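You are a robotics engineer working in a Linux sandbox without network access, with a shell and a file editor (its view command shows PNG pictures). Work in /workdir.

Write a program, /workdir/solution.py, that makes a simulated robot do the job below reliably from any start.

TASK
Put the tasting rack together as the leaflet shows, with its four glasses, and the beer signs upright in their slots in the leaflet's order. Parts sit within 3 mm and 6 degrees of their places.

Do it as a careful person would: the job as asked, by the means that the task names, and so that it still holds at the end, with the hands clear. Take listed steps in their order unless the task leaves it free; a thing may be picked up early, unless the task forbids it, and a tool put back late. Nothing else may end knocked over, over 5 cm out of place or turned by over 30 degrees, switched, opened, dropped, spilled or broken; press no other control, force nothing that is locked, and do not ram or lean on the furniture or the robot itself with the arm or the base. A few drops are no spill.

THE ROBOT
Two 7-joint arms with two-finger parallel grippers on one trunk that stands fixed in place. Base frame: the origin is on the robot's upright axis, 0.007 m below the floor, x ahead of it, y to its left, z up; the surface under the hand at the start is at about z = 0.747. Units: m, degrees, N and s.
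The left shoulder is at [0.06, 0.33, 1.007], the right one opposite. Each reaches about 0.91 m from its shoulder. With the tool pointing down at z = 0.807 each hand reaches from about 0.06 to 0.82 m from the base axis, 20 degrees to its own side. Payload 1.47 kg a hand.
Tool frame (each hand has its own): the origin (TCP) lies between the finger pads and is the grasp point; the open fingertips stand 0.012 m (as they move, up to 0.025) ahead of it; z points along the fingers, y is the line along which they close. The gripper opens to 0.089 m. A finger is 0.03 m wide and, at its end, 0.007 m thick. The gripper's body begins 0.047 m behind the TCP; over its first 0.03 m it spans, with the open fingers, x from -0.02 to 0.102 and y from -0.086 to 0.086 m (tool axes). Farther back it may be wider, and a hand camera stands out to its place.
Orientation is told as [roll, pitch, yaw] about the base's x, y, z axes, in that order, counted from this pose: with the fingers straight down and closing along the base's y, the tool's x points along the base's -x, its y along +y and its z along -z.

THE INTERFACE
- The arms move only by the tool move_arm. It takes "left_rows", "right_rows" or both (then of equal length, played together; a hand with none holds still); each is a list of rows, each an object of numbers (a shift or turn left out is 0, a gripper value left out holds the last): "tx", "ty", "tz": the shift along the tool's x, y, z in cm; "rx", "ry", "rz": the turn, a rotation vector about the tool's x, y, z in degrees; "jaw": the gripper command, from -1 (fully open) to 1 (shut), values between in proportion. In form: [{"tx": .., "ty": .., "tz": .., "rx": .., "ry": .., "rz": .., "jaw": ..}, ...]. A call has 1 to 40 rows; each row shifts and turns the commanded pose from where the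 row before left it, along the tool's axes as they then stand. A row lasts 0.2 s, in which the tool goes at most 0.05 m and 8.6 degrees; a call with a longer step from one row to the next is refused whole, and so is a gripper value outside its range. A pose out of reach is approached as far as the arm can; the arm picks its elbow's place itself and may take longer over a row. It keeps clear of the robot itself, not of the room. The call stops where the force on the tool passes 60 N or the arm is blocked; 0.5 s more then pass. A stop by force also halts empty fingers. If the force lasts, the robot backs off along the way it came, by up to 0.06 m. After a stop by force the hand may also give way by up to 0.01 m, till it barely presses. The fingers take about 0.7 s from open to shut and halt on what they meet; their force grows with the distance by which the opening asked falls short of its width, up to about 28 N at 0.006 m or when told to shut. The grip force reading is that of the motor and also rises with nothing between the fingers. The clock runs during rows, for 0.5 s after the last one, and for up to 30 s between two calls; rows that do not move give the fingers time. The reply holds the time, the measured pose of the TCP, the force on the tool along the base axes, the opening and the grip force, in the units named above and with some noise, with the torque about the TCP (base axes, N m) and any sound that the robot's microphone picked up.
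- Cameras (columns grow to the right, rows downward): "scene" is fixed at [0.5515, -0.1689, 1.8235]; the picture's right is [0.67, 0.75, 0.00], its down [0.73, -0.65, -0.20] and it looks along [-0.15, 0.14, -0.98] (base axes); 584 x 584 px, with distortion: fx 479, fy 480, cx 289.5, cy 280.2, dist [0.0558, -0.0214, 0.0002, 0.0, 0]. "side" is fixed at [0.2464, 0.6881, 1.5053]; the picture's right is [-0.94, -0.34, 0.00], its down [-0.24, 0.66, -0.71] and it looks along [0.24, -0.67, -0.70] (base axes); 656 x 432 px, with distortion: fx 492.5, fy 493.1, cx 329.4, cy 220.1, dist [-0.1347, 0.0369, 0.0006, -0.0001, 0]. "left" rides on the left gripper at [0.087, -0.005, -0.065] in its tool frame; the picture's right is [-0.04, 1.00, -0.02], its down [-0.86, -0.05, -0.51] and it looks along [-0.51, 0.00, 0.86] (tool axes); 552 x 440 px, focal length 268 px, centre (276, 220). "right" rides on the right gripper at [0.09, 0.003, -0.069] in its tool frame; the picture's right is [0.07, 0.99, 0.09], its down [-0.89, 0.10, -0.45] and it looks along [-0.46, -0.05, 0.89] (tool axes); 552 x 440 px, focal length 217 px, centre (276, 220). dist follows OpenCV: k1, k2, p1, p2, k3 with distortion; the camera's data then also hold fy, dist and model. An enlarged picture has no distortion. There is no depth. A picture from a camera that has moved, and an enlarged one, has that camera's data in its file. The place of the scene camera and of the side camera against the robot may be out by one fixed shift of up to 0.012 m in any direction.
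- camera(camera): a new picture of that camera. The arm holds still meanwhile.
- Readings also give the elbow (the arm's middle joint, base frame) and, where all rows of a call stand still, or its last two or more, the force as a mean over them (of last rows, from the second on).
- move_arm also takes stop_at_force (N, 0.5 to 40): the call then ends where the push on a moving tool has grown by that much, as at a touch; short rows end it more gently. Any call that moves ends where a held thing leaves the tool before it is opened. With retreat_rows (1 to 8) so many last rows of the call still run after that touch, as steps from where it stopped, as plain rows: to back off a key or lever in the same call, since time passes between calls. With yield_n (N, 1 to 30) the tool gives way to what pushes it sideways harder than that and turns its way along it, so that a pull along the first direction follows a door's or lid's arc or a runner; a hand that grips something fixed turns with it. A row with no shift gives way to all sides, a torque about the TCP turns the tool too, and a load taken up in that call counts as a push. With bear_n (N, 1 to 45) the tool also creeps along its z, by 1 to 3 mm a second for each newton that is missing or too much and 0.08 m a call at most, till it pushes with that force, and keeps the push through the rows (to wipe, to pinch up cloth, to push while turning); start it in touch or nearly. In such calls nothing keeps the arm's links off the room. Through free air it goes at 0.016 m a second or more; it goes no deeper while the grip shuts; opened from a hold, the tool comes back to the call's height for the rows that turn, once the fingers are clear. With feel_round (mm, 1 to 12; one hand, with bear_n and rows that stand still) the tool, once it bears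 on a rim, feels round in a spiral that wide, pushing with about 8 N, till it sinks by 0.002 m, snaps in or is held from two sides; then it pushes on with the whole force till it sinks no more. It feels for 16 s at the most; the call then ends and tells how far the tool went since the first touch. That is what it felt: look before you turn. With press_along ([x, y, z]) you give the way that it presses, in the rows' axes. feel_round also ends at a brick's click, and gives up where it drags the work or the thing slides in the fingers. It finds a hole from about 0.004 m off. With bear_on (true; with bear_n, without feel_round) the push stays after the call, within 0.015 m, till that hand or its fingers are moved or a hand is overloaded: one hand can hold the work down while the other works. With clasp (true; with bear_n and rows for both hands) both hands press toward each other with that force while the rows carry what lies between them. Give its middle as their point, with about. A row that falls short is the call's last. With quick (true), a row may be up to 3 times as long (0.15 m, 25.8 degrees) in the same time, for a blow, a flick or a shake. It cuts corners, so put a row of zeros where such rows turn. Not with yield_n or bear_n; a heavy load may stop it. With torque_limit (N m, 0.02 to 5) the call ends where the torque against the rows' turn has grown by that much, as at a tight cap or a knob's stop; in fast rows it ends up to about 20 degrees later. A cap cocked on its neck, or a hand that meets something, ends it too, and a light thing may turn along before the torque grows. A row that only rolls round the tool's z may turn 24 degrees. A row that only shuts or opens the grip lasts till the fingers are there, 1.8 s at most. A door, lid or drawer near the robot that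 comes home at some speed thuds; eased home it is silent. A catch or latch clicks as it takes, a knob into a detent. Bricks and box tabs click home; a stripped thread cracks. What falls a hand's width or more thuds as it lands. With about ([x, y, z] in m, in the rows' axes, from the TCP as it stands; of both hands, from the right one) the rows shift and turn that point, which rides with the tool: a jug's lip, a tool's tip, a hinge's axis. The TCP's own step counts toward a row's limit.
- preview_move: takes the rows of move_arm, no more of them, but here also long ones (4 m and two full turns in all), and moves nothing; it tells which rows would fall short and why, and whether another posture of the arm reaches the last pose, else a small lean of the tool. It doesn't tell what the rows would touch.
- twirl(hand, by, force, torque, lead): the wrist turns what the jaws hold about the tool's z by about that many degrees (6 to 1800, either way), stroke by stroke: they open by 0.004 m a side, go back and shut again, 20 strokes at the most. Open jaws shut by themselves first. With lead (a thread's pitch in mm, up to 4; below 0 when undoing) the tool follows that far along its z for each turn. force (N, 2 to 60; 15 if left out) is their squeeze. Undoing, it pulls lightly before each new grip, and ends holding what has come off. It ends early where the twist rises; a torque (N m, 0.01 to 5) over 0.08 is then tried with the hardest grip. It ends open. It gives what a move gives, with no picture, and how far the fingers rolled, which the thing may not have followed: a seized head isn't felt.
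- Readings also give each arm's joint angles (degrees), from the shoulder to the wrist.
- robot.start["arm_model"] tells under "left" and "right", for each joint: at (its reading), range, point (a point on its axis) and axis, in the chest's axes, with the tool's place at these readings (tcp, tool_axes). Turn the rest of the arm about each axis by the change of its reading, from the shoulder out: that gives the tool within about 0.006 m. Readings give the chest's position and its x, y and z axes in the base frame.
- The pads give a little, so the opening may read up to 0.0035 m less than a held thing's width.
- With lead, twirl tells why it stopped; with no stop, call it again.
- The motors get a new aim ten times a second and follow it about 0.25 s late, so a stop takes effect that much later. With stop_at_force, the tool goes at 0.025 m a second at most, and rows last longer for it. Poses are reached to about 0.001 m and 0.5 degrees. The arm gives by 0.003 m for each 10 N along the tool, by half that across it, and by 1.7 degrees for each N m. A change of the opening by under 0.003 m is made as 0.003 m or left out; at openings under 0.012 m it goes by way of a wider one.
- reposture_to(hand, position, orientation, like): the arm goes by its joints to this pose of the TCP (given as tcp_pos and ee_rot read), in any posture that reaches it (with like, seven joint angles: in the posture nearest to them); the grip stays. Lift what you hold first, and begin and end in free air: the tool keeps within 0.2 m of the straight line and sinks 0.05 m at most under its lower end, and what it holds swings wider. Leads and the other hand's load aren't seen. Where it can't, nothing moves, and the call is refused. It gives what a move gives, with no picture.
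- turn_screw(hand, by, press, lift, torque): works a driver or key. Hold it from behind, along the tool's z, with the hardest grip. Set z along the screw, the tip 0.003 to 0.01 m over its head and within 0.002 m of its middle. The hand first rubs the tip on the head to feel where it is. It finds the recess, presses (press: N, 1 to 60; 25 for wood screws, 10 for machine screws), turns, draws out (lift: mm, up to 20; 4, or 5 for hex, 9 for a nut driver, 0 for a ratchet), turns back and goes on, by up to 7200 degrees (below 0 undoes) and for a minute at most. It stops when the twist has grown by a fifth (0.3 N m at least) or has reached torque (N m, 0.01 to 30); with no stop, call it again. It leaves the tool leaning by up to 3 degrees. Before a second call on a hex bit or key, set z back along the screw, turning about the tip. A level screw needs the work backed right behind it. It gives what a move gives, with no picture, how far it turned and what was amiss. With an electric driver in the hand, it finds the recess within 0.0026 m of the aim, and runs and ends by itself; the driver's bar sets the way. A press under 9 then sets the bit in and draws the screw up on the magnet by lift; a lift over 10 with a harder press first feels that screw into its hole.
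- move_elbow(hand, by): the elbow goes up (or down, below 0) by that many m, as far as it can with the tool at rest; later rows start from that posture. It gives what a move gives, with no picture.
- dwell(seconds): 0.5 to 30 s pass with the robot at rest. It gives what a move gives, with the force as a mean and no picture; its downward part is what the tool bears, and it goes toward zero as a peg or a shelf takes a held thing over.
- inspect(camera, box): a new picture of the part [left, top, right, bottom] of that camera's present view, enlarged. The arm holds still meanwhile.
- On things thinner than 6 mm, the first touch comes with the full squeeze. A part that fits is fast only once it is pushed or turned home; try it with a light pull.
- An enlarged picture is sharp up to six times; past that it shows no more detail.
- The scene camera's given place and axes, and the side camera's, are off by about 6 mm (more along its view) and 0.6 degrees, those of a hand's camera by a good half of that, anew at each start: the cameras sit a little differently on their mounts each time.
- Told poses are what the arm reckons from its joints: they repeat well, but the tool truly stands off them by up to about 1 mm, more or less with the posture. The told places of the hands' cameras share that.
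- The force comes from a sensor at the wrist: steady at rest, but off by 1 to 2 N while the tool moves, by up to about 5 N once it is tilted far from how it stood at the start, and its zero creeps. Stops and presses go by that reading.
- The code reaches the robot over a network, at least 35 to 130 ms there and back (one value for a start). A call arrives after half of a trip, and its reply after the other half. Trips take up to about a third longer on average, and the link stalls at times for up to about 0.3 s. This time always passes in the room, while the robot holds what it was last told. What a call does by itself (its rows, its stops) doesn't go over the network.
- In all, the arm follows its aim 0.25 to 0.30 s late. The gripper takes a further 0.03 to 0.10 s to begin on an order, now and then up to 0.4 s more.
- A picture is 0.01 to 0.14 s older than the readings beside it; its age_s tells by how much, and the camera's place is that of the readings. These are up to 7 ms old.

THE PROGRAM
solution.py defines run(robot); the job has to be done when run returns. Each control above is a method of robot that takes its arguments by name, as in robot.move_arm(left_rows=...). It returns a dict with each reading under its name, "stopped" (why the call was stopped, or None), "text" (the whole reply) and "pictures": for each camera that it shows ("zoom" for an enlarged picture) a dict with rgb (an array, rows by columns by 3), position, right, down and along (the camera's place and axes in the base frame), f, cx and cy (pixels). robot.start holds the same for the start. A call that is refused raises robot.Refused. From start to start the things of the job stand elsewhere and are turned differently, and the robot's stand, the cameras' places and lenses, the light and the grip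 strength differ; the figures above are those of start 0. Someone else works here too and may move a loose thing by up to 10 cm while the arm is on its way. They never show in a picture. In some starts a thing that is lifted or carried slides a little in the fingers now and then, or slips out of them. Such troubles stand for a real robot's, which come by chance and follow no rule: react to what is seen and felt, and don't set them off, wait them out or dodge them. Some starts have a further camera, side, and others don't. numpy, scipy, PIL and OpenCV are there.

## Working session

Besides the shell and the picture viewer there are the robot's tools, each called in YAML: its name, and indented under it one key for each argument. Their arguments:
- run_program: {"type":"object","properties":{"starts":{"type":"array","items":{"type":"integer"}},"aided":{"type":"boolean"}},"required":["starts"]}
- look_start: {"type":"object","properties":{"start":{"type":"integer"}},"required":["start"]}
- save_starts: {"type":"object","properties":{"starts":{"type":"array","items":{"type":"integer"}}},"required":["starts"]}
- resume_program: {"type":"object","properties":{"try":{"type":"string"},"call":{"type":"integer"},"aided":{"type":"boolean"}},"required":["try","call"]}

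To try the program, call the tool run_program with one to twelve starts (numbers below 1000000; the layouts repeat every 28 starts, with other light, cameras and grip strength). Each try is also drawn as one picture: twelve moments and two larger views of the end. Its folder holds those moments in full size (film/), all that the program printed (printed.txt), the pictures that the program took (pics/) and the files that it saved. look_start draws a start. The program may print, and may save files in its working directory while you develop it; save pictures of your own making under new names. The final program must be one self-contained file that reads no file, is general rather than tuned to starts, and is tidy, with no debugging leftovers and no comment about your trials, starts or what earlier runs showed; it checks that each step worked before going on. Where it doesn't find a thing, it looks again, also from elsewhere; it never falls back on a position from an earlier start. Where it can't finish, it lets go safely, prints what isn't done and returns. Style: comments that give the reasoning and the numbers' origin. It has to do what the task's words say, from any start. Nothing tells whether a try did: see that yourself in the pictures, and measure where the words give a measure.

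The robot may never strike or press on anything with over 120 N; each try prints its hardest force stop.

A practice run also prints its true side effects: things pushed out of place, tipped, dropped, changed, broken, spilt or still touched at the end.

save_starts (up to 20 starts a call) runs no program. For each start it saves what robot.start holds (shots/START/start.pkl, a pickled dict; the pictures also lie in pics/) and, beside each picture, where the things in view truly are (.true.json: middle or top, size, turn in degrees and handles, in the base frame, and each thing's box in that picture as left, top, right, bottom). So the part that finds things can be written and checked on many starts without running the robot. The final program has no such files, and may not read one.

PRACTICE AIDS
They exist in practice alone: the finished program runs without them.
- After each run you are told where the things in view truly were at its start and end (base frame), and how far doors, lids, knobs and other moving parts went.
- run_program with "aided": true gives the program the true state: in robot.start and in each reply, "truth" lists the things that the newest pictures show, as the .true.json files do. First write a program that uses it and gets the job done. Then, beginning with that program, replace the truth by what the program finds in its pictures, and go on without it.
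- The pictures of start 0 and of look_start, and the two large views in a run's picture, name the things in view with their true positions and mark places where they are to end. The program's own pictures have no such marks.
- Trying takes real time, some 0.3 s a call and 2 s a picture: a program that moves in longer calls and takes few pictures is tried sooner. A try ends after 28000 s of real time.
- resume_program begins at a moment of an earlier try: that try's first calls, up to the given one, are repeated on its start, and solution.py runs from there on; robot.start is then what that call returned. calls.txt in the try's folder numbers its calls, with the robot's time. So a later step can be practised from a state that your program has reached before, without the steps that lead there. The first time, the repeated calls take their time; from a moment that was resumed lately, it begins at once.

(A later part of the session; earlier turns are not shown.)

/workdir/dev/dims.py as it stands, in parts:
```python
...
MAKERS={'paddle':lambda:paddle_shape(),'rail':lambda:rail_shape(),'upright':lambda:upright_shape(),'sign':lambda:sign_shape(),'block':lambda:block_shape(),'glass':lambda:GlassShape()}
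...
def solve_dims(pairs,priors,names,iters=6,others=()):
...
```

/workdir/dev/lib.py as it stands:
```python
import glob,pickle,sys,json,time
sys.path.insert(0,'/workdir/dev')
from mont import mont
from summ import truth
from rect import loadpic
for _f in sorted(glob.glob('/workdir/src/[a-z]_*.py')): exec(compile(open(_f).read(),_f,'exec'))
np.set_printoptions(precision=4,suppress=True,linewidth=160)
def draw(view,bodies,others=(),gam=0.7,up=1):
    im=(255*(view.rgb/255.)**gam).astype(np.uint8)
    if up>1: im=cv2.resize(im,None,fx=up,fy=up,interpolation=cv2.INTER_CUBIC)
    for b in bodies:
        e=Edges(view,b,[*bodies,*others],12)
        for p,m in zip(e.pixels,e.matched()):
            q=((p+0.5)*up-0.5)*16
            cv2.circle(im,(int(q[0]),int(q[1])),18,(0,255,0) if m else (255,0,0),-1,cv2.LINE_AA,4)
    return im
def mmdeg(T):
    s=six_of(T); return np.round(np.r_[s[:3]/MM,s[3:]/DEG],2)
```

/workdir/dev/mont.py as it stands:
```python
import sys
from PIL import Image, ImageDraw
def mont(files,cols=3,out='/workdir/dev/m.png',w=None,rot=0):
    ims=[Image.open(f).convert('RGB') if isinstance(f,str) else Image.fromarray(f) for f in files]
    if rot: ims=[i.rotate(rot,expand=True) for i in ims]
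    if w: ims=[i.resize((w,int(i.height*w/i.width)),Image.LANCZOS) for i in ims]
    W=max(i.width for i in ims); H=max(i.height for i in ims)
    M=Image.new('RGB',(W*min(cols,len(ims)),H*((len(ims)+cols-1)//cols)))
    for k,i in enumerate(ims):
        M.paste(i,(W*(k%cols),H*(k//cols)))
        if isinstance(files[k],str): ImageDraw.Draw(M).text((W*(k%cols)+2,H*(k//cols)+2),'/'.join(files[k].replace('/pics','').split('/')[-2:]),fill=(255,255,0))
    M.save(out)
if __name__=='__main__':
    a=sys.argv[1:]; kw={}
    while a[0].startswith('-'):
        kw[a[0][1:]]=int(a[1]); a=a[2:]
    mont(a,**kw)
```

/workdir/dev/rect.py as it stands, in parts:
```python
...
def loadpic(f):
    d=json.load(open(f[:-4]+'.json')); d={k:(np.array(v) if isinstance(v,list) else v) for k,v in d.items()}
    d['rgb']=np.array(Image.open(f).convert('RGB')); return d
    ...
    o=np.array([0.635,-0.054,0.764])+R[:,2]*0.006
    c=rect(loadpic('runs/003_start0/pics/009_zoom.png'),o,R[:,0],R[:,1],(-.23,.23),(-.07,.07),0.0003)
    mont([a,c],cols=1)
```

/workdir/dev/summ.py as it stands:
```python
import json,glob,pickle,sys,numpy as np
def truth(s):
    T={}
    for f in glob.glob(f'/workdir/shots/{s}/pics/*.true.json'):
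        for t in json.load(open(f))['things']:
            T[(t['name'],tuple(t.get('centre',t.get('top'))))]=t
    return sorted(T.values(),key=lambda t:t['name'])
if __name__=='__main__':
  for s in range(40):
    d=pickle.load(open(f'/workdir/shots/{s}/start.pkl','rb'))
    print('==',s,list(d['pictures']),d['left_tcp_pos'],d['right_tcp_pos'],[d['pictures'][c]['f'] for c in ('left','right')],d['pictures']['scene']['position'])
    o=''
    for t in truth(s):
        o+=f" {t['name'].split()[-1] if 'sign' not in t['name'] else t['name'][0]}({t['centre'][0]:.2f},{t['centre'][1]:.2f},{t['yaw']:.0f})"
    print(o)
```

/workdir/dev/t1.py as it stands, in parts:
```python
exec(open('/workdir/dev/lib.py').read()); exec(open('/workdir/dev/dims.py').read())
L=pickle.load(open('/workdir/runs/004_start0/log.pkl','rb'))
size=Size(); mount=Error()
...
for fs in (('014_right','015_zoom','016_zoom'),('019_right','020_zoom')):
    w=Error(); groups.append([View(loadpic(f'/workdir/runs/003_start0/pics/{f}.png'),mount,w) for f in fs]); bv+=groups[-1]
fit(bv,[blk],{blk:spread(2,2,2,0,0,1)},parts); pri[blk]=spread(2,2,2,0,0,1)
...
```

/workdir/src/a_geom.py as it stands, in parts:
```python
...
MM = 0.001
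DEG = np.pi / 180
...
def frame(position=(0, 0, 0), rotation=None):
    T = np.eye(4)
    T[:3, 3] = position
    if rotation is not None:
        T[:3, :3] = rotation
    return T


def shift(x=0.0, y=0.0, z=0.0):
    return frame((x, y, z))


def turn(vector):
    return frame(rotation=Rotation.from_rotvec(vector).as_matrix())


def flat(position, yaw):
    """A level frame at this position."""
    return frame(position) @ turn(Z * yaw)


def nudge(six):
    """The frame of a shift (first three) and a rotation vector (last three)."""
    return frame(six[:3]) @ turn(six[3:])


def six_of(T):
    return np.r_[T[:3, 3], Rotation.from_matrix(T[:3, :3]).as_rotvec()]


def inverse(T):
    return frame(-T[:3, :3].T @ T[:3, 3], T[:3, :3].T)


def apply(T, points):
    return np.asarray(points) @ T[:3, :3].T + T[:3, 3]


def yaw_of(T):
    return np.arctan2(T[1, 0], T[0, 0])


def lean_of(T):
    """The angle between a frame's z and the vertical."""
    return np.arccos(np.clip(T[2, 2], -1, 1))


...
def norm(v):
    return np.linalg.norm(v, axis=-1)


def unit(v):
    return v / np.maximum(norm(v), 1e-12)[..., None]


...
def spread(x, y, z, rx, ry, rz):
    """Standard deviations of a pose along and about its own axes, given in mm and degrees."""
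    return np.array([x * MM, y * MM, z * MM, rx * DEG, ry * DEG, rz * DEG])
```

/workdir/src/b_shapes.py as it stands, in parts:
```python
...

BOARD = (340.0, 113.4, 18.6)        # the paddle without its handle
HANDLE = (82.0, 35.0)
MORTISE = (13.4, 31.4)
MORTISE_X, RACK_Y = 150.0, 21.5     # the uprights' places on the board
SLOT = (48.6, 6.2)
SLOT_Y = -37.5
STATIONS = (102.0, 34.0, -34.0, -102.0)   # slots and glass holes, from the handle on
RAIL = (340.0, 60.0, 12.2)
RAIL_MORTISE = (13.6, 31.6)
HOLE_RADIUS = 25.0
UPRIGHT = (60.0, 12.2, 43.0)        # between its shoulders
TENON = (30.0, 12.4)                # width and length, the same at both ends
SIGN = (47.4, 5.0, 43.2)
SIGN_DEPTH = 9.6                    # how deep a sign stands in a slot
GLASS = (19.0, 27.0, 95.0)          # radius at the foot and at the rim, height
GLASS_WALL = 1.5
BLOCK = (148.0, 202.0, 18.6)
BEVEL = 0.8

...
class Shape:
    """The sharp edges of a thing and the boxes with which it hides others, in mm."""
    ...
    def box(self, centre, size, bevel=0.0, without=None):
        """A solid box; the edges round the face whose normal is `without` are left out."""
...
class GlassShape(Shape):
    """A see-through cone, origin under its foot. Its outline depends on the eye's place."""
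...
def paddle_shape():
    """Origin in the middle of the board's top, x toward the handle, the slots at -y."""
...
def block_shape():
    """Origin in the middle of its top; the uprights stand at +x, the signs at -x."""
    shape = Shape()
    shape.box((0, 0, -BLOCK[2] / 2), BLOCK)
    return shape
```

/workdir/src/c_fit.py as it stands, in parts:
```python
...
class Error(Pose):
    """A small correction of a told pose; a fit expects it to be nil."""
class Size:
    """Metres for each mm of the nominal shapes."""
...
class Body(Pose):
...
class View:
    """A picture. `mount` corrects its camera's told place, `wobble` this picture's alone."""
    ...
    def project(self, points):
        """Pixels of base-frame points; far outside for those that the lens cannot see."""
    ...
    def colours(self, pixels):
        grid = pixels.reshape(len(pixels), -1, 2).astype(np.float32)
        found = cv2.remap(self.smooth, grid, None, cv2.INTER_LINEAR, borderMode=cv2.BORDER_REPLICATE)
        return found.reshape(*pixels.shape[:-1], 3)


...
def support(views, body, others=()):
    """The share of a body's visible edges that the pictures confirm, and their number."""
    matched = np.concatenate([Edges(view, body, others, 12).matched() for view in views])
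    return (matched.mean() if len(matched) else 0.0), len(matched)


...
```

run_program:
  starts: [0]
  aided: true

```text
start 0: the program ran to its end; ended at 49 s after 37 calls; force stops 0; side effects: none; picture: runs/005_start0/film.png
truly, at the start (base frame, m): tasting paddle middle [0.46, -0.058, 0.756], turned -108.0 degrees; rack upright middle [0.407, -0.436, 0.786], turned 94.0 degrees; rack upright middle [0.509, -0.429, 0.786], turned 92.0 degrees; glass rail middle [0.635, -0.054, 0.764], turned -95.0 degrees; tasting glass middle [0.34, 0.001, 0.794], turned 124.0 degrees; tasting glass middle [0.396, 0.334, 0.794], turned 171.0 degrees; tasting glass middle [0.399, 0.172, 0.794], turned -103.0 degrees; tasting glass middle [0.667, 0.391, 0.794], turned 123.0 degrees; red beer sign middle [0.426, -0.352, 0.777], turned 94.0 degrees; green beer sign middle [0.373, -0.355, 0.777], turned 94.0 degrees; yellow beer sign middle [0.479, -0.348, 0.777], turned 94.0 degrees; black beer sign middle [0.533, -0.345, 0.777], turned 94.0 degrees; slotted block middle [0.455, -0.386, 0.756], turned -86.0 degrees; wooden rest middle [0.613, -0.017, 0.752], turned -110.0 degrees
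truly, at the end (base frame, m): tasting paddle middle [0.46, -0.058, 0.756], turned -108.0 degrees; rack upright middle [0.407, -0.436, 0.786], turned 94.0 degrees; rack upright middle [0.509, -0.429, 0.786], turned 92.0 degrees; glass rail middle [0.635, -0.054, 0.764], turned -95.0 degrees; tasting glass middle [0.34, 0.001, 0.794], turned 124.0 degrees; tasting glass middle [0.396, 0.334, 0.794], turned 171.0 degrees; tasting glass middle [0.399, 0.172, 0.794], turned -103.0 degrees; tasting glass middle [0.667, 0.391, 0.794], turned 123.0 degrees; red beer sign middle [0.426, -0.352, 0.777], turned 94.0 degrees; green beer sign middle [0.373, -0.355, 0.777], turned 94.0 degrees; yellow beer sign middle [0.479, -0.348, 0.777], turned 94.0 degrees; black beer sign middle [0.533, -0.345, 0.777], turned 94.0 degrees; wooden rest middle [0.613, -0.017, 0.752], turned -110.0 degrees; rack leaflet middle [0.821, -0.102, 0.89], turned -99.0 degrees; slotted block middle [0.455, -0.386, 0.756], turned -86.0 degrees
oot_top_z': [0.752, 0.82]}, {'name': 'glass rail', 'centre': [0.635, -0.054, 0.764], 'size': [0.34, 0.06, 0.012], 'yaw': -95.0, 'tilt': 10, 'foot_top_z': [0.747, 0.781]}, {'name': 'tasting glass', 'centre': [0.34, 0.001, 0.794], 'size': [0.054, 0.053, 0.095], 'yaw': 124.0, 'tilt': 0, 'foot_top_z': [0.747, 0.842]}, {'name': 'tasting glass', 'centre': [0.396, 0.334, 0.794], 'size': [0.054, 0.053, 0.095], 'yaw': 171.0, 'tilt': 0, 'foot_top_z': [0.747, 0.842]}, {'name': 'tasting glass', 'centre': [0.399, 0.172, 0.794], 'size': [0.054, 0.053, 0.095], 'yaw': -103.0, 'tilt': 0, 'foot_top_z': [0.747, 0.842]}, {'name': 'tasting glass', 'centre': [0.667, 0.391, 0.794], 'size': [0.054, 0.053, 0.095], 'yaw': 123.0, 'tilt': 0, 'foot_top_z': [0.747, 0.842]}, {'name': 'red beer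 sign', 'centre': [0.426, -0.352, 0.777], 'size': [0.047, 0.005, 0.043], 'yaw': 94.0, 'tilt': 0, 'foot_top_z': [0.756, 0.799]}, {'name': 'green beer sign', 'centre': [0.373, -0.355, 0.777], 'size': [0.047, 0.005, 0.043], 'yaw': 94.0, 'tilt': 0, 'foot_top_z': [0.756, 0.799]}, {'name': 'yellow beer sign', 'centre': [0.479, -0.348, 0.777], 'size': [0.047, 0.005, 0.043], 'yaw': 94.0, 'tilt': 0, 'foot_top_z': [0.756, 0.799]}, {'name': 'black beer sign', 'centre': [0.533, -0.345, 0.777], 'size': [0.047, 0.005, 0.043], 'yaw': 94.0, 'tilt': 0, 'foot_top_z': [0.756, 0.799]}, {'name': 'wooden rest', 'centre': [0.613, -0.017, 0.752], 'size': [0.251, 0.074, 0.011], 'yaw': -110.0, 'tilt': 0, 'foot_top_z': [0.747, 0.758]}, {'name': 'rack leaflet', 'centre': [0.821, -0.102, 0.89], 'size': [0.454, 0.208, 0.287], 'yaw': -99.0, 'tilt': 0, 'foot_top_z': [0.747, 1.033]}, {'name': 'slotted block', 'centre': [0.455, -0.386, 0.756], 'size': [0.148, 0.202, 0.019], 'yaw': -86.0, 'tilt': 0, 'foot_top_z': [0.747, 0.765]}], 'pictures': {}}
dict_keys(['stopped', 'text', 'taken', 'truth', 'pictures'])
9.20 times; it has an f, cx and cy of its own {'position': array([0.3423, 0.2709, 1.1137]), 'right': array([-0.845 ,  0.5342,  0.0254]), 'down': array([0.4702, 0.7195, 0.5112]), 'along': array([ 0.2548,  0.4439, -0.8591]), 'f': 2462.0, 'cx': 1619.2, 'cy': 1186.0, 'age_s': 0.09, 'rgb': (440, 552, 3)}
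1.91 times; it has an f, cx and cy of its own {'position': array([0.3422, 0.2709, 1.1138]), 'right': array([-0.845 ,  0.5342,  0.0254]), 'down': array([0.4702, 0.7195, 0.5112]), 'along': array([ 0.2548,  0.4439, -0.8591]), 'f': 512.0, 'cx': 517.0, 'cy': 229.6, 'age_s': 0.094, 'rgb': (440, 552, 3)}
ref -50 is not a number from 0 to 552
```

```bash
cd /workdir && head -42 runs/005*/printed.txt | cut -c1-300
```

```text
go left [0.38 0.35 1.05] -> [0.3806, 0.3494, 1.0504] [0.1, 0.1, 59.9] [-0.1, -0.1, 0.2] 0.0888 None 3.0
    [23.1, -33.3, -20.2, 131.3, -11.0, 80.6, -112.2] [-0.0432, 0.3941, 1.2791]
go right [ 0.45 -0.3   0.92] -> [0.4505, -0.3005, 0.9205] [0.0, 0.3, -90.1] [0.2, 0.1, -0.1] 0.0888 None 6.0
    [43.6, -14.8, -37.9, 137.2, -10.7, 55.1, -77.1] [0.0569, -0.3769, 1.3011]
None 6.9 time: 6.9
left_tcp_pos: [0.3806, 0.3495, 1.0504]
left_ee_rot: [0.1, 0.1, 59.9]
left_ft_force: [0.0, 0.0, 0.1]
left_wrist_torque: [-0.01, 0.01, 0.0]
le
    [43.7, -14.9, -37.9, 137.2, -10.7, 55.0, -77.2] [0.0569, -0.3779, 1.3009]
go right [0.5  0.15 0.85] -> [0.5004, 0.1498, 0.8474] [0.1, -0.3, -90.0] [0.3, -0.1, 0.0] 0.0888 None 9.8
    [60.4, 44.2, -19.0, 75.1, 14.4, 63.2, -50.1] [0.193, -0.1301, 1.1822]
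go right [ 0.42 -0.43  0.85] -> [0.4193, -0.4296, 0.8508] [0.1, 0.0, 179.8] [0.1, -0.1, -0.4] 0.0888 None 13.4
    [39.0, -13.1, -55.0, 146.1, -16.0, 42.6, -3.1] [0.0581, -0.3872, 1.299]
go right [ 0.7  -0.43  0.85] -> [0.6998, -0.4306, 0.8489] [0.1, -0.2, 179.8] [0.7, -0.2, 0.2] 0.0888 None 15.4
    [17.5, 49.1, -40.5, 75.2, 32.0, 67.3, -25.2] [0.307, -0.288, 1.1681]
go right [0.5  0.15 0.85] -> [0.4981, 0.1498, 0.852] [0.2, 0.1, -179.9] [0.2, -0.1, 0.0] 0.0888 None 18.8
    [71.0, 47.4, -35.5, 74.8, 27.6, 66.3, 33.2] [0.1691, -0.109, 1.174]
go right [ 0.3  -0.38  0.85] -> [0.3, -0.3799, 0.8453] [0.2, 0.7, -89.5] [0.3, 0.0, -0.2] 0.0888 None 21.9
    [37.0, -55.6, -55.3, 166.7, -48.5, 63.3, -66.0] [-0.094, -0.5001, 1.197]
go right [0.5  0.1  0.85] -> [0.5034, 0.0983, 0.847] [-0.3, 0.1, -0.2] [0.1, 0.3, -0.2] 0.0888 None 25.7
    [50.3, 35.5, -8.0, 87.7, 5.3, 57.4, -139.0] [0.202, -0.171, 1.2148]
go right [ 0.42 -0.35  0.85] -> [0.4202, -0.3498, 0.8511] [-0.1, 0.2, -89.9] [0.3, -0.1, -0.4] 0.0888 None 29.6
    [30.9, -11.9, -34.6, 148.5, -9.9, 41.9, -85.8] [0.0601, -0.3651, 1.3028]
go right [ 0.48 -0.08  0.85] -> [0.4801, -0.0798, 0.8481] [0.0, -0.4, -90.1] [0.2, 0.1, -0.1] 0.0888 None 31.5
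still [0.4797, -0.0808, 0.8486] [0.1, -0.3, -90.0]
still [0.4796, -0.0808, 0.8486] [0.1, -0.3, -90.0]
still [0.4796, -0.0808, 0.8486] [0.1, -0.3, -90.0]
0.2mm [0.4796, -0.0808, 0.8486] [0.1, -0.3, -90.0]
0.2mm [0.4796, -0.0808, 0.8486] [0.1, -0.3, -90.0]
0.2mm [0.4796, -0.0808, 0.8486] [0.1, -0.3, -90.0]
0.2mm [0.4796, -0.0808, 0.8486] [0.1, -0.3, -90.0]
0.2mm [0.4803, -0.0801, 0.8485] [0.1, -0.3, -90.0]
0.2mm [0.4803, -0.0801, 0.8485] [0.1, -0.3, -90.0]
-0.2mm [0.4803, -0.0802, 0.8485] [0.1, -0.3, -90.0]
-0.2mm [0.4803, -0.0801, 0.8485] [0.1, -0.3, -90.0]
-0.2mm [0.4797, -0.0808, 0.8485] [0.1, -0.3, -90.5]
-0.2mm [0.4796, -0.0808, 0.8485] [0.1, -0.3, -90.5]
-0.2mm [0.4796, -0.0808, 0.8485] [0.1, -0.3, -90.5]
-0.2mm [0.4796, -0.0808, 0.8485] [0.1, -0.3, -90.5]
go right [ 0.5  -0.06  0.85] -> [0.5008, -0.06, 0.8497] [-0.2, -0.1, -80.3] [0.0, -0.1, 0.1] 0.0888 None 45.0
```

```bash
cd /workdir && cat src/a_geom.py > solution.py; cat >> solution.py <<'E'
DOWN=frame(rotation=np.diag([-1.,1,-1]))
def run(robot):
    st={'last':robot.start}
    def meas(): 
        r=st['last']; return frame(r['right_tcp_pos'],Rotation.from_euler('xyz',r['right_ee_rot'],degrees=True).as_matrix())@DOWN
    st['cmd']=meas()
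    def go(Ts,tag,**kw):
        rows=[]; C=st['cmd']; M0=meas(); C0=C
        for T in Ts:
            d=six_of(inverse(C)@T); n=max(1,int(np.ceil(max(norm(d[:3])/.045,norm(d[3:])/(8*DEG))))); P=C
            for i in range(1,n+1):
                Q=C@nudge(d*i/n); s=six_of(inverse(P)@Q); P=Q
                rows.append(dict(zip(('tx','ty','tz','rx','ry','rz'),map(float,np.r_[s[:3]*100,s[3:]/DEG]))))
            C=T
        st['last']=robot.move_arm(right_rows=rows,**kw); st['cmd']=C
        e=six_of(inverse(C)@meas()); e2=six_of(inverse(M0@inverse(C0)@C)@meas())
        f=lambda e:' '.join('%5.2f'%v for v in np.r_[e[:3]/MM,e[3:]/DEG])
        print('%-8s'%tag,f(e),'| rel',f(e2),st['last']['time'],st['last']['stopped'])
    P=lambda x,y,z,a: flat([x,y,z],a*DEG)@DOWN
    for T in (P(.45,-.3,.92,-90),P(.5,.1,.86,-180),P(.48,-.08,.85,-90)):
        go([T],'long'); go([T],'still'); 
        go([shift(z=.003)@T,T],'3mm')
        go([shift(z=.006)@T,T],'6mm')
        go([shift(z=.012)@T,T],'12mm')
        go([shift(z=.012)@T,T,T,T],'12mm+2')
        for k in range(3):
            T=shift(y=.0003)@T; go([shift(z=.003)@T,T],'3mm+.3')
        T=shift(z=-.01)@T; go([T],'force',stop_at_force=5)
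        T=shift(z=-.0015)@T; go([T],'1.5')
        T=shift(z=-.0015)@T; go([T],'1.5')
E
```

```text
(no output)
```

run_program:
  starts: [1]
  aided: true

```text
start 1: the program ran to its end; ended at 43 s after 36 calls; force stops 0; side effects: none; picture: runs/006_start1/film.png
truly, at the start (base frame, m): tasting paddle middle [0.45, 0.063, 0.749], turned 81.0 degrees; rack upright middle [0.385, -0.348, 0.779], turned 86.0 degrees; rack upright middle [0.487, -0.355, 0.779], turned 86.0 degrees; glass rail middle [0.579, 0.124, 0.758], turned 107.0 degrees; tasting glass middle [0.287, 0.117, 0.787], turned -171.0 degrees; tasting glass middle [0.489, 0.472, 0.787], turned 28.0 degrees; tasting glass middle [0.391, 0.385, 0.787], turned 105.0 degrees; tasting glass middle [0.632, 0.336, 0.787], turned -2.0 degrees; red beer sign middle [0.416, -0.268, 0.771], turned 86.0 degrees; green beer sign middle [0.363, -0.264, 0.771], turned 86.0 degrees; yellow beer sign middle [0.521, -0.276, 0.771], turned -94.0 degrees; black beer sign middle [0.468, -0.272, 0.771], turned -94.0 degrees; slotted block middle [0.439, -0.306, 0.749], turned -94.0 degrees; wooden rest middle [0.577, 0.102, 0.746], turned -99.0 degrees
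truly, at the end (base frame, m): tasting paddle middle [0.45, 0.063, 0.749], turned 81.0 degrees; rack upright middle [0.385, -0.348, 0.779], turned 86.0 degrees; rack upright middle [0.487, -0.355, 0.779], turned 86.0 degrees; glass rail middle [0.579, 0.124, 0.758], turned 107.0 degrees; tasting glass middle [0.287, 0.117, 0.787], turned -171.0 degrees; tasting glass middle [0.489, 0.472, 0.787], turned 28.0 degrees; tasting glass middle [0.391, 0.385, 0.787], turned 105.0 degrees; tasting glass middle [0.632, 0.336, 0.787], turned -2.0 degrees; red beer sign middle [0.416, -0.268, 0.771], turned 86.0 degrees; green beer sign middle [0.363, -0.264, 0.771], turned 86.0 degrees; yellow beer sign middle [0.521, -0.276, 0.771], turned -94.0 degrees; black beer sign middle [0.468, -0.272, 0.771], turned -94.0 degrees; wooden rest middle [0.577, 0.102, 0.746], turned -99.0 degrees; slotted block middle [0.439, -0.306, 0.749], turned -94.0 degrees; rack leaflet middle [0.777, -0.019, 0.867], turned -85.0 degrees
0.40  0.00 -0.20  0.10 | rel -0.20  0.10 -0.50  0.00  0.00  0.00 13.4 None
1.5       0.70  0.00  0.20  0.00 -0.20  0.10 | rel  0.41  0.30  0.60  0.00  0.00  0.00 14.2 None
long     -0.40 -0.40 -0.40 -0.10  0.10  0.00 | rel -1.10  0.05 -1.99  0.10  0.10 -0.10 17.5 None
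still    -0.40 -0.10 -0.50 -0.10  0.10  0.00 | rel  0.00  0.30 -0.10  0.00  0.00 -0.00 18.3 None
3mm      -0.10 -0.20 -0.70 -0.10  0.10  0.00 | rel  0.30 -0.10 -0.20  0.00  0.00  0.00 19.4 None
6mm      -0.50 -0.20 -0.20 -0.10  0.10  0.00 | rel -0.40 -0.00  0.50  0.00  0.00  0.00 20.4 None
12mm      0.10  0.50 -0.70 -0.10  0.10  0.00 | rel  0.60  0.70 -0.50  0.00  0.00  0.00 21.4 None
12mm+2   -0.40  0.10 -0.20 -0.10  0.10  0.00 | rel -0.50 -0.40  0.50  0.00  0.00  0.00 22.9 None
3mm+.3    0.30  0.10 -0.30 -0.10  0.10  0.00 | rel  0.70  0.00 -0.10  0.00  0.00  0.00 23.9 None
3mm+.3    0.00  0.50  0.00 -0.10  0.10  0.00 | rel -0.30  0.40  0.30  0.00  0.00  0.00 25.0 None
3mm+.3    0.00  0.70 -0.40 -0.10  0.10  0.00 | rel  0.00  0.20 -0.40  0.00  0.00  0.00 26.0 None
force    -0.10 -0.20  0.00 -0.10  0.10  0.00 | rel -0.12 -0.92  0.40  0.00  0.00  0.00 27.1 None
1.5      -0.30  0.10 -0.30 -0.10  0.10  0.00 | rel -0.20  0.30 -0.30  0.00  0.00  0.00 27.9 None
1.5      -0.10 -0.00  0.00 -0.10  0.10  0.00 | rel  0.20 -0.10  0.30  0.00  0.00  0.00 28.9 None
long      0.10 -0.40 -0.10 -0.20  0.10  0.10 | rel  0.09 -0.29  0.18 -0.10  0.20  0.10 32.0 None
still    -0.30 -0.10  0.00 -0.20 -0.00  0.30 | rel -0.40  0.30  0.10 -0.00 -0.10  0.20 32.8 None
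3mm      -0.30 -0.10  0.00 -0.20 -0.00  0.30 | rel  0.00  0.00  0.00  0.00  0.00  0.00 33.9 None
6mm      -0.10  0.00  0.30 -0.20 -0.00  0.30 | rel  0.20  0.10  0.30  0.00  0.00  0.00 34.9 None
12mm      0.10 -0.50 -0.30 -0.20 -0.00  0.20 | rel  0.20 -0.50 -0.60 -0.00  0.00 -0.10 35.9 None
12mm+2    0.00 -0.60  0.30 -0.20 -0.00  0.30 | rel -0.10 -0.10  0.60  0.00 -0.00  0.10 37.4 None
3mm+.3    0.00 -0.10  0.10 -0.20 -0.00  0.30 | rel  0.00  0.50 -0.20  0.00  0.00  0.00 38.4 None
3mm+.3   -0.30  0.00 -0.10 -0.20 -0.00  0.30 | rel -0.30  0.10 -0.20  0.00  0.00  0.00 39.5 None
3mm+.3   -0.10 -0.60  0.10 -0.20 -0.00  0.30 | rel  0.20 -0.60  0.20  0.00  0.00  0.00 40.5 None
force    -0.10 -0.10  0.20 -0.10 -0.00  0.20 | rel  0.00  0.46  0.10  0.10  0.00 -0.10 41.5 None
1.5       0.00 -0.40  0.10 -0.20 -0.00  0.30 | rel  0.10 -0.30 -0.10 -0.10 -0.00  0.10 42.4 None
1.5       0.00 -0.10  0.80 -0.20 -0.00  0.30 | rel  0.00  0.29  0.70  0.00  0.00  0.00 43.2 None
```

```bash
cd /workdir && head -22 runs/006*/printed.txt | cut -c1-300
```

```text
long     -0.70 -0.30 -0.10  0.00 -0.10  0.20 | rel -0.70 -0.30 -0.10  0.00 -0.10  0.20 3.0 None
still    -0.20 -0.40 -0.20  0.00 -0.20  0.10 | rel  0.50 -0.10 -0.10 -0.00 -0.10 -0.10 3.9 None
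3mm      -0.20 -0.10  0.00  0.00 -0.20  0.10 | rel  0.00  0.30  0.20  0.00  0.00  0.00 4.9 None
6mm      -0.10  0.10 -0.10  0.00 -0.20  0.10 | rel  0.10  0.20 -0.10  0.00  0.00  0.00 5.9 None
12mm     -0.10 -0.60  0.20  0.00 -0.20  0.10 | rel -0.00 -0.70  0.30  0.00  0.00  0.00 7.0 None
12mm+2    0.30 -0.50  0.40  0.00 -0.20  0.10 | rel  0.40  0.10  0.20  0.00  0.00  0.00 8.4 None
3mm+.3   -0.00 -0.70  0.00  0.00 -0.20  0.10 | rel -0.30 -0.20 -0.40  0.00  0.00  0.00 9.4 None
3mm+.3   -0.20 -0.30 -0.20  0.00 -0.20  0.10 | rel -0.20  0.40 -0.20  0.00  0.00  0.00 10.5 None
3mm+.3    0.50 -0.30  0.40  0.00 -0.20  0.10 | rel  0.70 -0.00  0.60  0.00  0.00  0.00 11.5 None
force     0.50 -0.40  0.10  0.00 -0.20  0.10 | rel  0.03 -0.10 -0.30  0.00  0.00  0.00 12.6 None
1.5       0.30 -0.30 -0.40  0.00 -0.20  0.10 | rel -0.20  0.10 -0.50  0.00  0.00  0.00 13.4 None
1.5       0.70  0.00  0.20  0.00 -0.20  0.10 | rel  0.41  0.30  0.60  0.00  0.00  0.00 14.2 None
long     -0.40 -0.40 -0.40 -0.10  0.10  0.00 | rel -1.10  0.05 -1.99  0.10  0.10 -0.10 17.5 None
still    -0.40 -0.10 -0.50 -0.10  0.10  0.00 | rel  0.00  0.30 -0.10  0.00  0.00 -0.00 18.3 None
3mm      -0.10 -0.20 -0.70 -0.10  0.10  0.00 | rel  0.30 -0.10 -0.20  0.00  0.00  0.00 19.4 None
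6mm      -0.50 -0.20 -0.20 -0.10  0.10  0.00 | rel -0.40 -0.00  0.50  0.00  0.00  0.00 20.4 None
12mm      0.10  0.50 -0.70 -0.10  0.10  0.00 | rel  0.60  0.70 -0.50  0.00  0.00  0.00 21.4 None
12mm+2   -0.40  0.10 -0.20 -0.10  0.10  0.00 | rel -0.50 -0.40  0.50  0.00  0.00  0.00 22.9 None
3mm+.3    0.30  0.10 -0.30 -0.10  0.10  0.00 | rel  0.70  0.00 -0.10  0.00  0.00  0.00 23.9 None
3mm+.3    0.00  0.50  0.00 -0.10  0.10  0.00 | rel -0.30  0.40  0.30  0.00  0.00  0.00 25.0 None
3mm+.3    0.00  0.70 -0.40 -0.10  0.10  0.00 | rel  0.00  0.20 -0.40  0.00  0.00  0.00 26.0 None
force    -0.10 -0.20  0.00 -0.10  0.10  0.00 | rel -0.12 -0.92  0.40  0.00  0.00  0.00 27.1 None
```

```bash
cd /workdir
cat > dev/t2.py <<'E'
exec(open('/workdir/dev/lib.py').read())
ims=[]
for s in (6,12,8):
    d=pickle.load(open(f'/workdir/shots/{s}/start.pkl','rb'))
    v=View(d['pictures']['scene'],Error()); im=(v.rgb*0.8).astype(np.uint8)
    for h in ('left','right'):
        m=d['arm_model'][h]; P=np.array(m['point'])+d['chest position']; A=np.array(m['axis'])
        out=A[3]*(1 if h=='left' else -1)
        def circ(p,r,c=(255,0,0)):
            u=v.project(p); z=apply(inverse(v.T),p)[2]; cv2.circle(im,(int(u[0]),int(u[1])),int(r*v.focal[0]/z),c,1)
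        E,W=P[3],P[4]
        circ(P[0],.07); circ(E,.055); circ(E+out*.07,.055); circ(E*.65+W*.35+out*.06,.05); circ(E*.3+W*.7,.05); circ(W,.06); circ(P[6],.045)
        T=frame(np.array(m['tcp'])+d['chest position'],np.array(m['tool_axes']).T)
        circ(apply(T,[0,0,-.247]),.05,(0,255,0)); circ(apply(T,[.09,0,-.07]),.02,(0,255,0))
    ims.append(im)
for s in range(40):
    t=[t for t in truth(s) if 'leaflet' in t['name']]
    if not t: continue
    t=t[0]; print(s,t['size'],np.round(np.array(t['size'])/t['size'][0],3))
mont(ims)
E
python3 dev/t2.py | head -5
```

```text
6 [0.446, 0.205, 0.282] [1.    0.46  0.632]
7 [0.425, 0.195, 0.269] [1.    0.459 0.633]
8 [0.432, 0.198, 0.273] [1.    0.458 0.632]
10 [0.434, 0.199, 0.274] [1.    0.459 0.631]
12 [0.4, 0.184, 0.253] [1.    0.46  0.632]
```

View /workdir/dev/m.png

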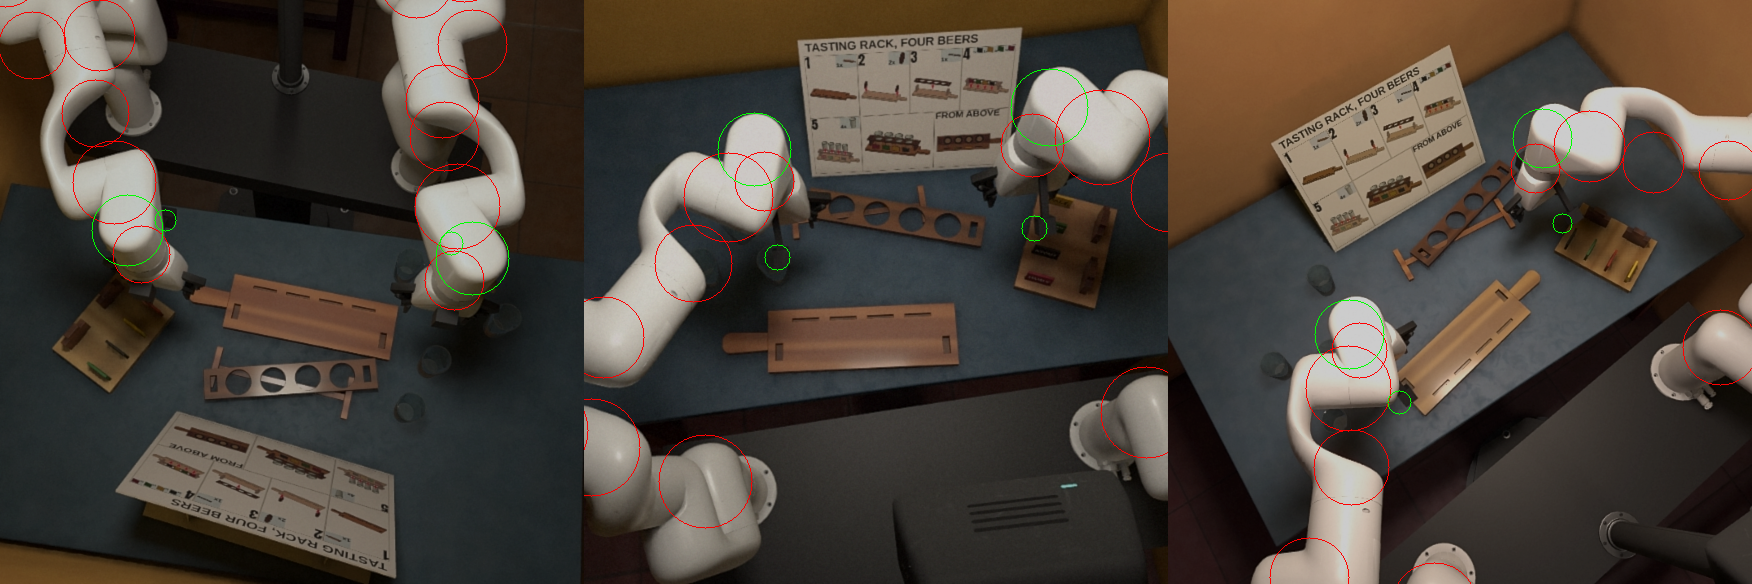

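```bash
cd /workdir && cat > dev/t2.py <<'E'
exec(open('/workdir/dev/lib.py').read())
from rect import rect
ims=[]
for s in range(40):
    t=[t for t in truth(s) if 'leaflet' in t['name']]
    if not t: continue
    t=t[0]; d=pickle.load(open(f'/workdir/shots/{s}/start.pkl','rb'))
    sh=Shape(); sh.box((0,0,-1),(440,338,2))
    b=Body('leaflet',sh,Size(t['size'][0]/440),flat(t['centre'],t['yaw']*DEG)@turn(X*55*DEG))
    best=None
    for c in ('scene','side'):
        v=View(d['pictures'][c],Error()); fit([v],[b],{v.mount:spread(6,6,9,.6,.6,.6)}); q=support([v],b)
        q=q[0]*dot(unit(v.T[:3,3]-b.T[:3,3]),b.T[:3,2])
        if best is None or q>best[0]: best=(q,v)
    v=best[1]
    g=np.stack(np.broadcast_arrays(np.arange(-225,225)[None,:],np.arange(175,-175,-1)[:,None],0),-1)*b.size.mm
    im=v.colours(v.project(apply(b.T,g))); im=np.clip(im/np.percentile(im,80,axis=(0,1))*220,0,255).astype(np.uint8)
    cv2.putText(im,str(s),(5,340),0,0.7,(255,0,0),2); ims.append(im)
mont(ims[:12],cols=4)
E
python3 dev/t2.py | head -5
```

```text
(no output)
```

View /workdir/dev/m.png

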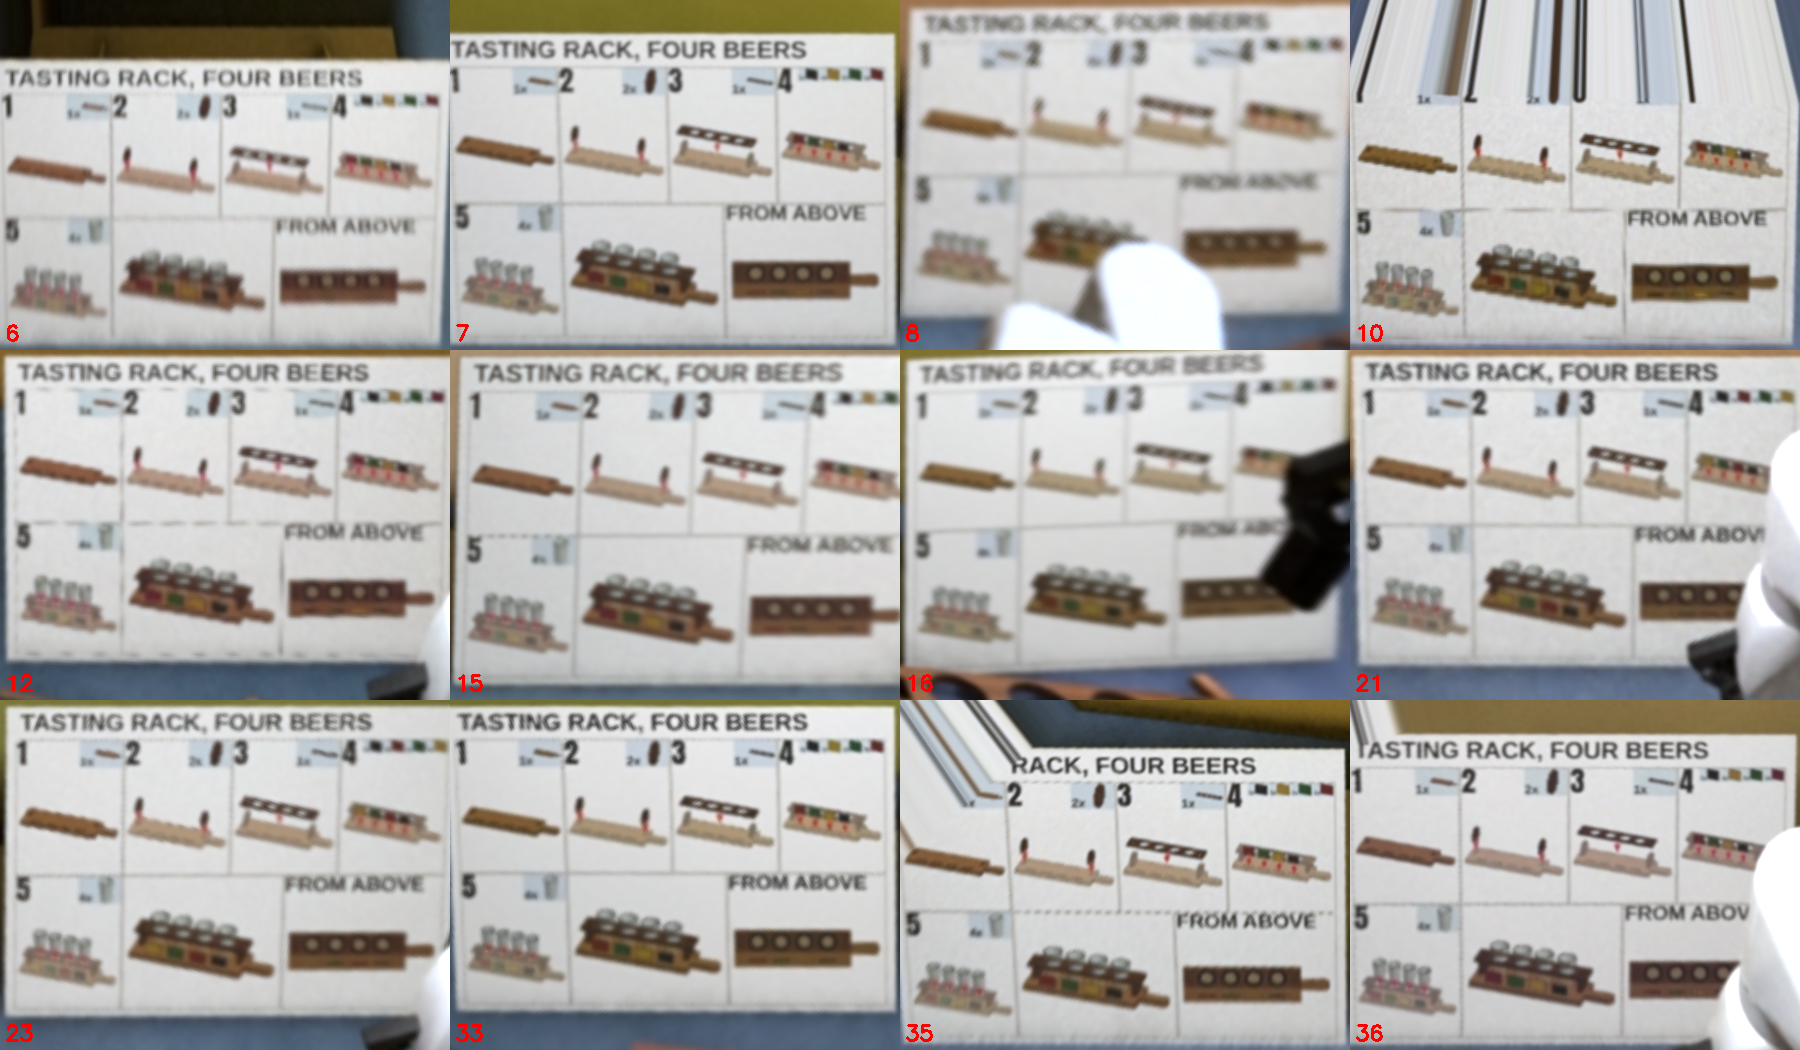

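```bash
cd /workdir
python3 - <<'E'
import re
s=open('src/b_shapes.py').read()
for a,b in [("BOARD = (340.0, 113.4, 18.6)","BOARD = (340.0, 113.1, 18.4)"),("MORTISE = (13.4, 31.4)","MORTISE = (13.6, 32.0)"),("150.0, 21.5","150.4, 20.6"),("(48.6, 6.2)","(48.8, 6.45)"),("-37.5","-37.0"),("RAIL = (340.0, 60.0, 12.2)","RAIL = (339.6, 59.7, 12.2)"),("(13.6, 31.6)","(13.6, 32.0)"),("25.0\n","24.9\n"),("(60.0, 12.2, 43.0)","(60.0, 12.3, 42.0)"),("(30.0, 12.4)","(30.6, 13.0)"),("(47.4, 5.0, 43.2)","(47.5, 5.2, 43.4)"),("SIGN_DEPTH = 9.6","SIGN_DEPTH = 9.3"),("(148.0, 202.0, 18.6)","(148.5, 202.4, 18.4)"),("BEVEL = 0.8","BEVEL = 1.2")]:
    assert a in s,a
    s=s.replace(a,b)
open('src/b_shapes.py','w').write(s)
E
cat > dev/t3.py <<'E'
exec(open('/workdir/dev/lib.py').read()); exec(open('/workdir/dev/dims.py').read())
SH=(440.,311.,1.)
def lshape():
    sh=Shape(); sh.box((0,SH[1]/2,-.5),SH); return sh
MAKERS['leaflet']=lshape
d=pickle.load(open(f'/workdir/shots/0/start.pkl','rb'))
P='/workdir/runs/003_start0/pics/'
m={c:Error() for c in d['pictures']}; m['right'].T=nudge(spread(-0.61,2.48,-5.28,0.37,-0.1,-0.34))
vs={c:View(p,m[c]) for c,p in d['pictures'].items()}
pad=Body('paddle',paddle_shape(),Size(0.0009945),flat([0.47186,-0.01875,0.7656],-108.14*DEG))
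blk=Body('block',block_shape(),pad.size,flat([0.45494,-0.38592,0.7650],-86.28*DEG))
for c in ('scene','side','left'): fit([vs[c]],[pad,blk],{m[c]:spread(6,6,9,.6,.6,.6)}); print(c,mmdeg(m[c].T))
b=Body('leaflet',lshape(),Size(.454/440),flat([0.821,-0.102,0.747],-99*DEG)@shift(y=-.104)@turn(X*62*DEG))
V=[View(loadpic(P+'003_right.png'),m['right']),View(loadpic(P+'006_zoom.png'),m['side']),View(loadpic(P+'009_zoom.png'),m['scene'])]
fit(V,[b],{b:spread(5,5,5,3,1,1),b.size:0.01}); print([support([v],b) for v in V])
solve_dims([(v,b) for v in V]+[(vs[c],x) for c in ('scene','side') for x in (pad,blk)],{b:spread(5,5,5,3,1,1),b.size:0.01,m['scene']:spread(6,6,9,.6,.6,.6),m['side']:spread(6,6,9,.6,.6,.6)},[('SH',1)])
print(b.T[:3,3],lean_of(b.T)/DEG,yaw_of(b.T)/DEG,b.size.mm*440,apply(inverse(flat([0.821,-0.102,0.747],-99*DEG)),b.T[:3,3]))
ims=[]
for v in V[2:]:
    g=np.stack(np.broadcast_arrays(np.arange(-225,225,.333333)[None,:],np.arange(320,-10,-.333333)[:,None],0),-1)*b.size.mm
    im=v.colours(v.project(apply(b.T,g))); im=np.clip(im/np.percentile(im,80,axis=(0,1))*220,0,255).astype(np.uint8)
    for x in range(-220,221,20):
        cv2.putText(im,str(x),((x+225)*3-10,12),0,0.4,(255,0,0))
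        for y in range(0,320,20):
            cv2.circle(im,((x+225)*3,(320-y)*3),1,(255,0,0),-1)
            if x==-220: cv2.putText(im,str(y),(18,(320-y)*3+4),0,0.4,(255,0,0))
    ims.append(im)
mont(ims)
# glass dims
L=pickle.load(open('/workdir/runs/004_start0/log.pkl','rb'))
gv=[View(L[i][2],m['left']) for i in (44,46,48)]
g=Body('glass',GlassShape(),pad.size,flat([0.396,0.334,0.747],0))
for v in gv: fit([v],[g],{v.wobble:spread(2,2,2,0.1,0.1,0.1)}); print(support([v],g),mmdeg(v.wobble.T))
solve_dims([(v,g) for v in gv]+[(vs['left'],pad)],{g:spread(1,1,0,0,0,0),m['left']:spread(3,3,5,.4,.4,.4),**{v.wobble:spread(.3,.3,.3,.05,.05,.05) for v in gv}},[('GLASS',0),('GLASS',1),('GLASS',2),'GLASS_WALL'],iters=10)
print(mmdeg(m['left'].T),support(gv,g))
mont([draw(v,[g],gam=.55) for v in gv],out='/workdir/dev/m2.png')
E
python3 dev/t3.py
```

```text
scene [ 0.8  -0.26 18.67 -0.07 -0.02 -0.47]
side [-0.07  3.55 14.45 -0.29 -0.11 -0.31]
left [ 2.52 -1.09  5.78  0.08 -0.49 -0.45]
[(np.float64(0.8586956521739131), 92), (np.float64(0.9565217391304348), 92), (np.float64(1.0), 80)]
inl 0.93 530 rms 0.246 SH1=311.44(0.32)
[ 0.7231 -0.0826  0.7611] 59.68349585291096 -98.75238486165222 0.44575346490528706 [-0.0038 -0.0997  0.0141]
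(np.float64(0.7352941176470589), 136) [-0.98 -0.26 -1.04 -0.31  0.02  0.01]
(np.float64(0.6285714285714286), 140) [-0.81 -0.78 -1.2  -0.23  0.04  0.02]
(np.float64(0.6267605633802817), 142) [-1.27  0.64  0.    0.04 -0.1  -0.05]
inl 0.895 524 rms 0.332 GLASS0=20.16(0.07) GLASS1=27.14(0.07) GLASS2=93.53(0.26) GLASS_WALL=2.15(0.03)
[ 0.91 -2.38  5.28 -0.1  -0.27 -0.43] (np.float64(0.8588516746411483), 418)
```

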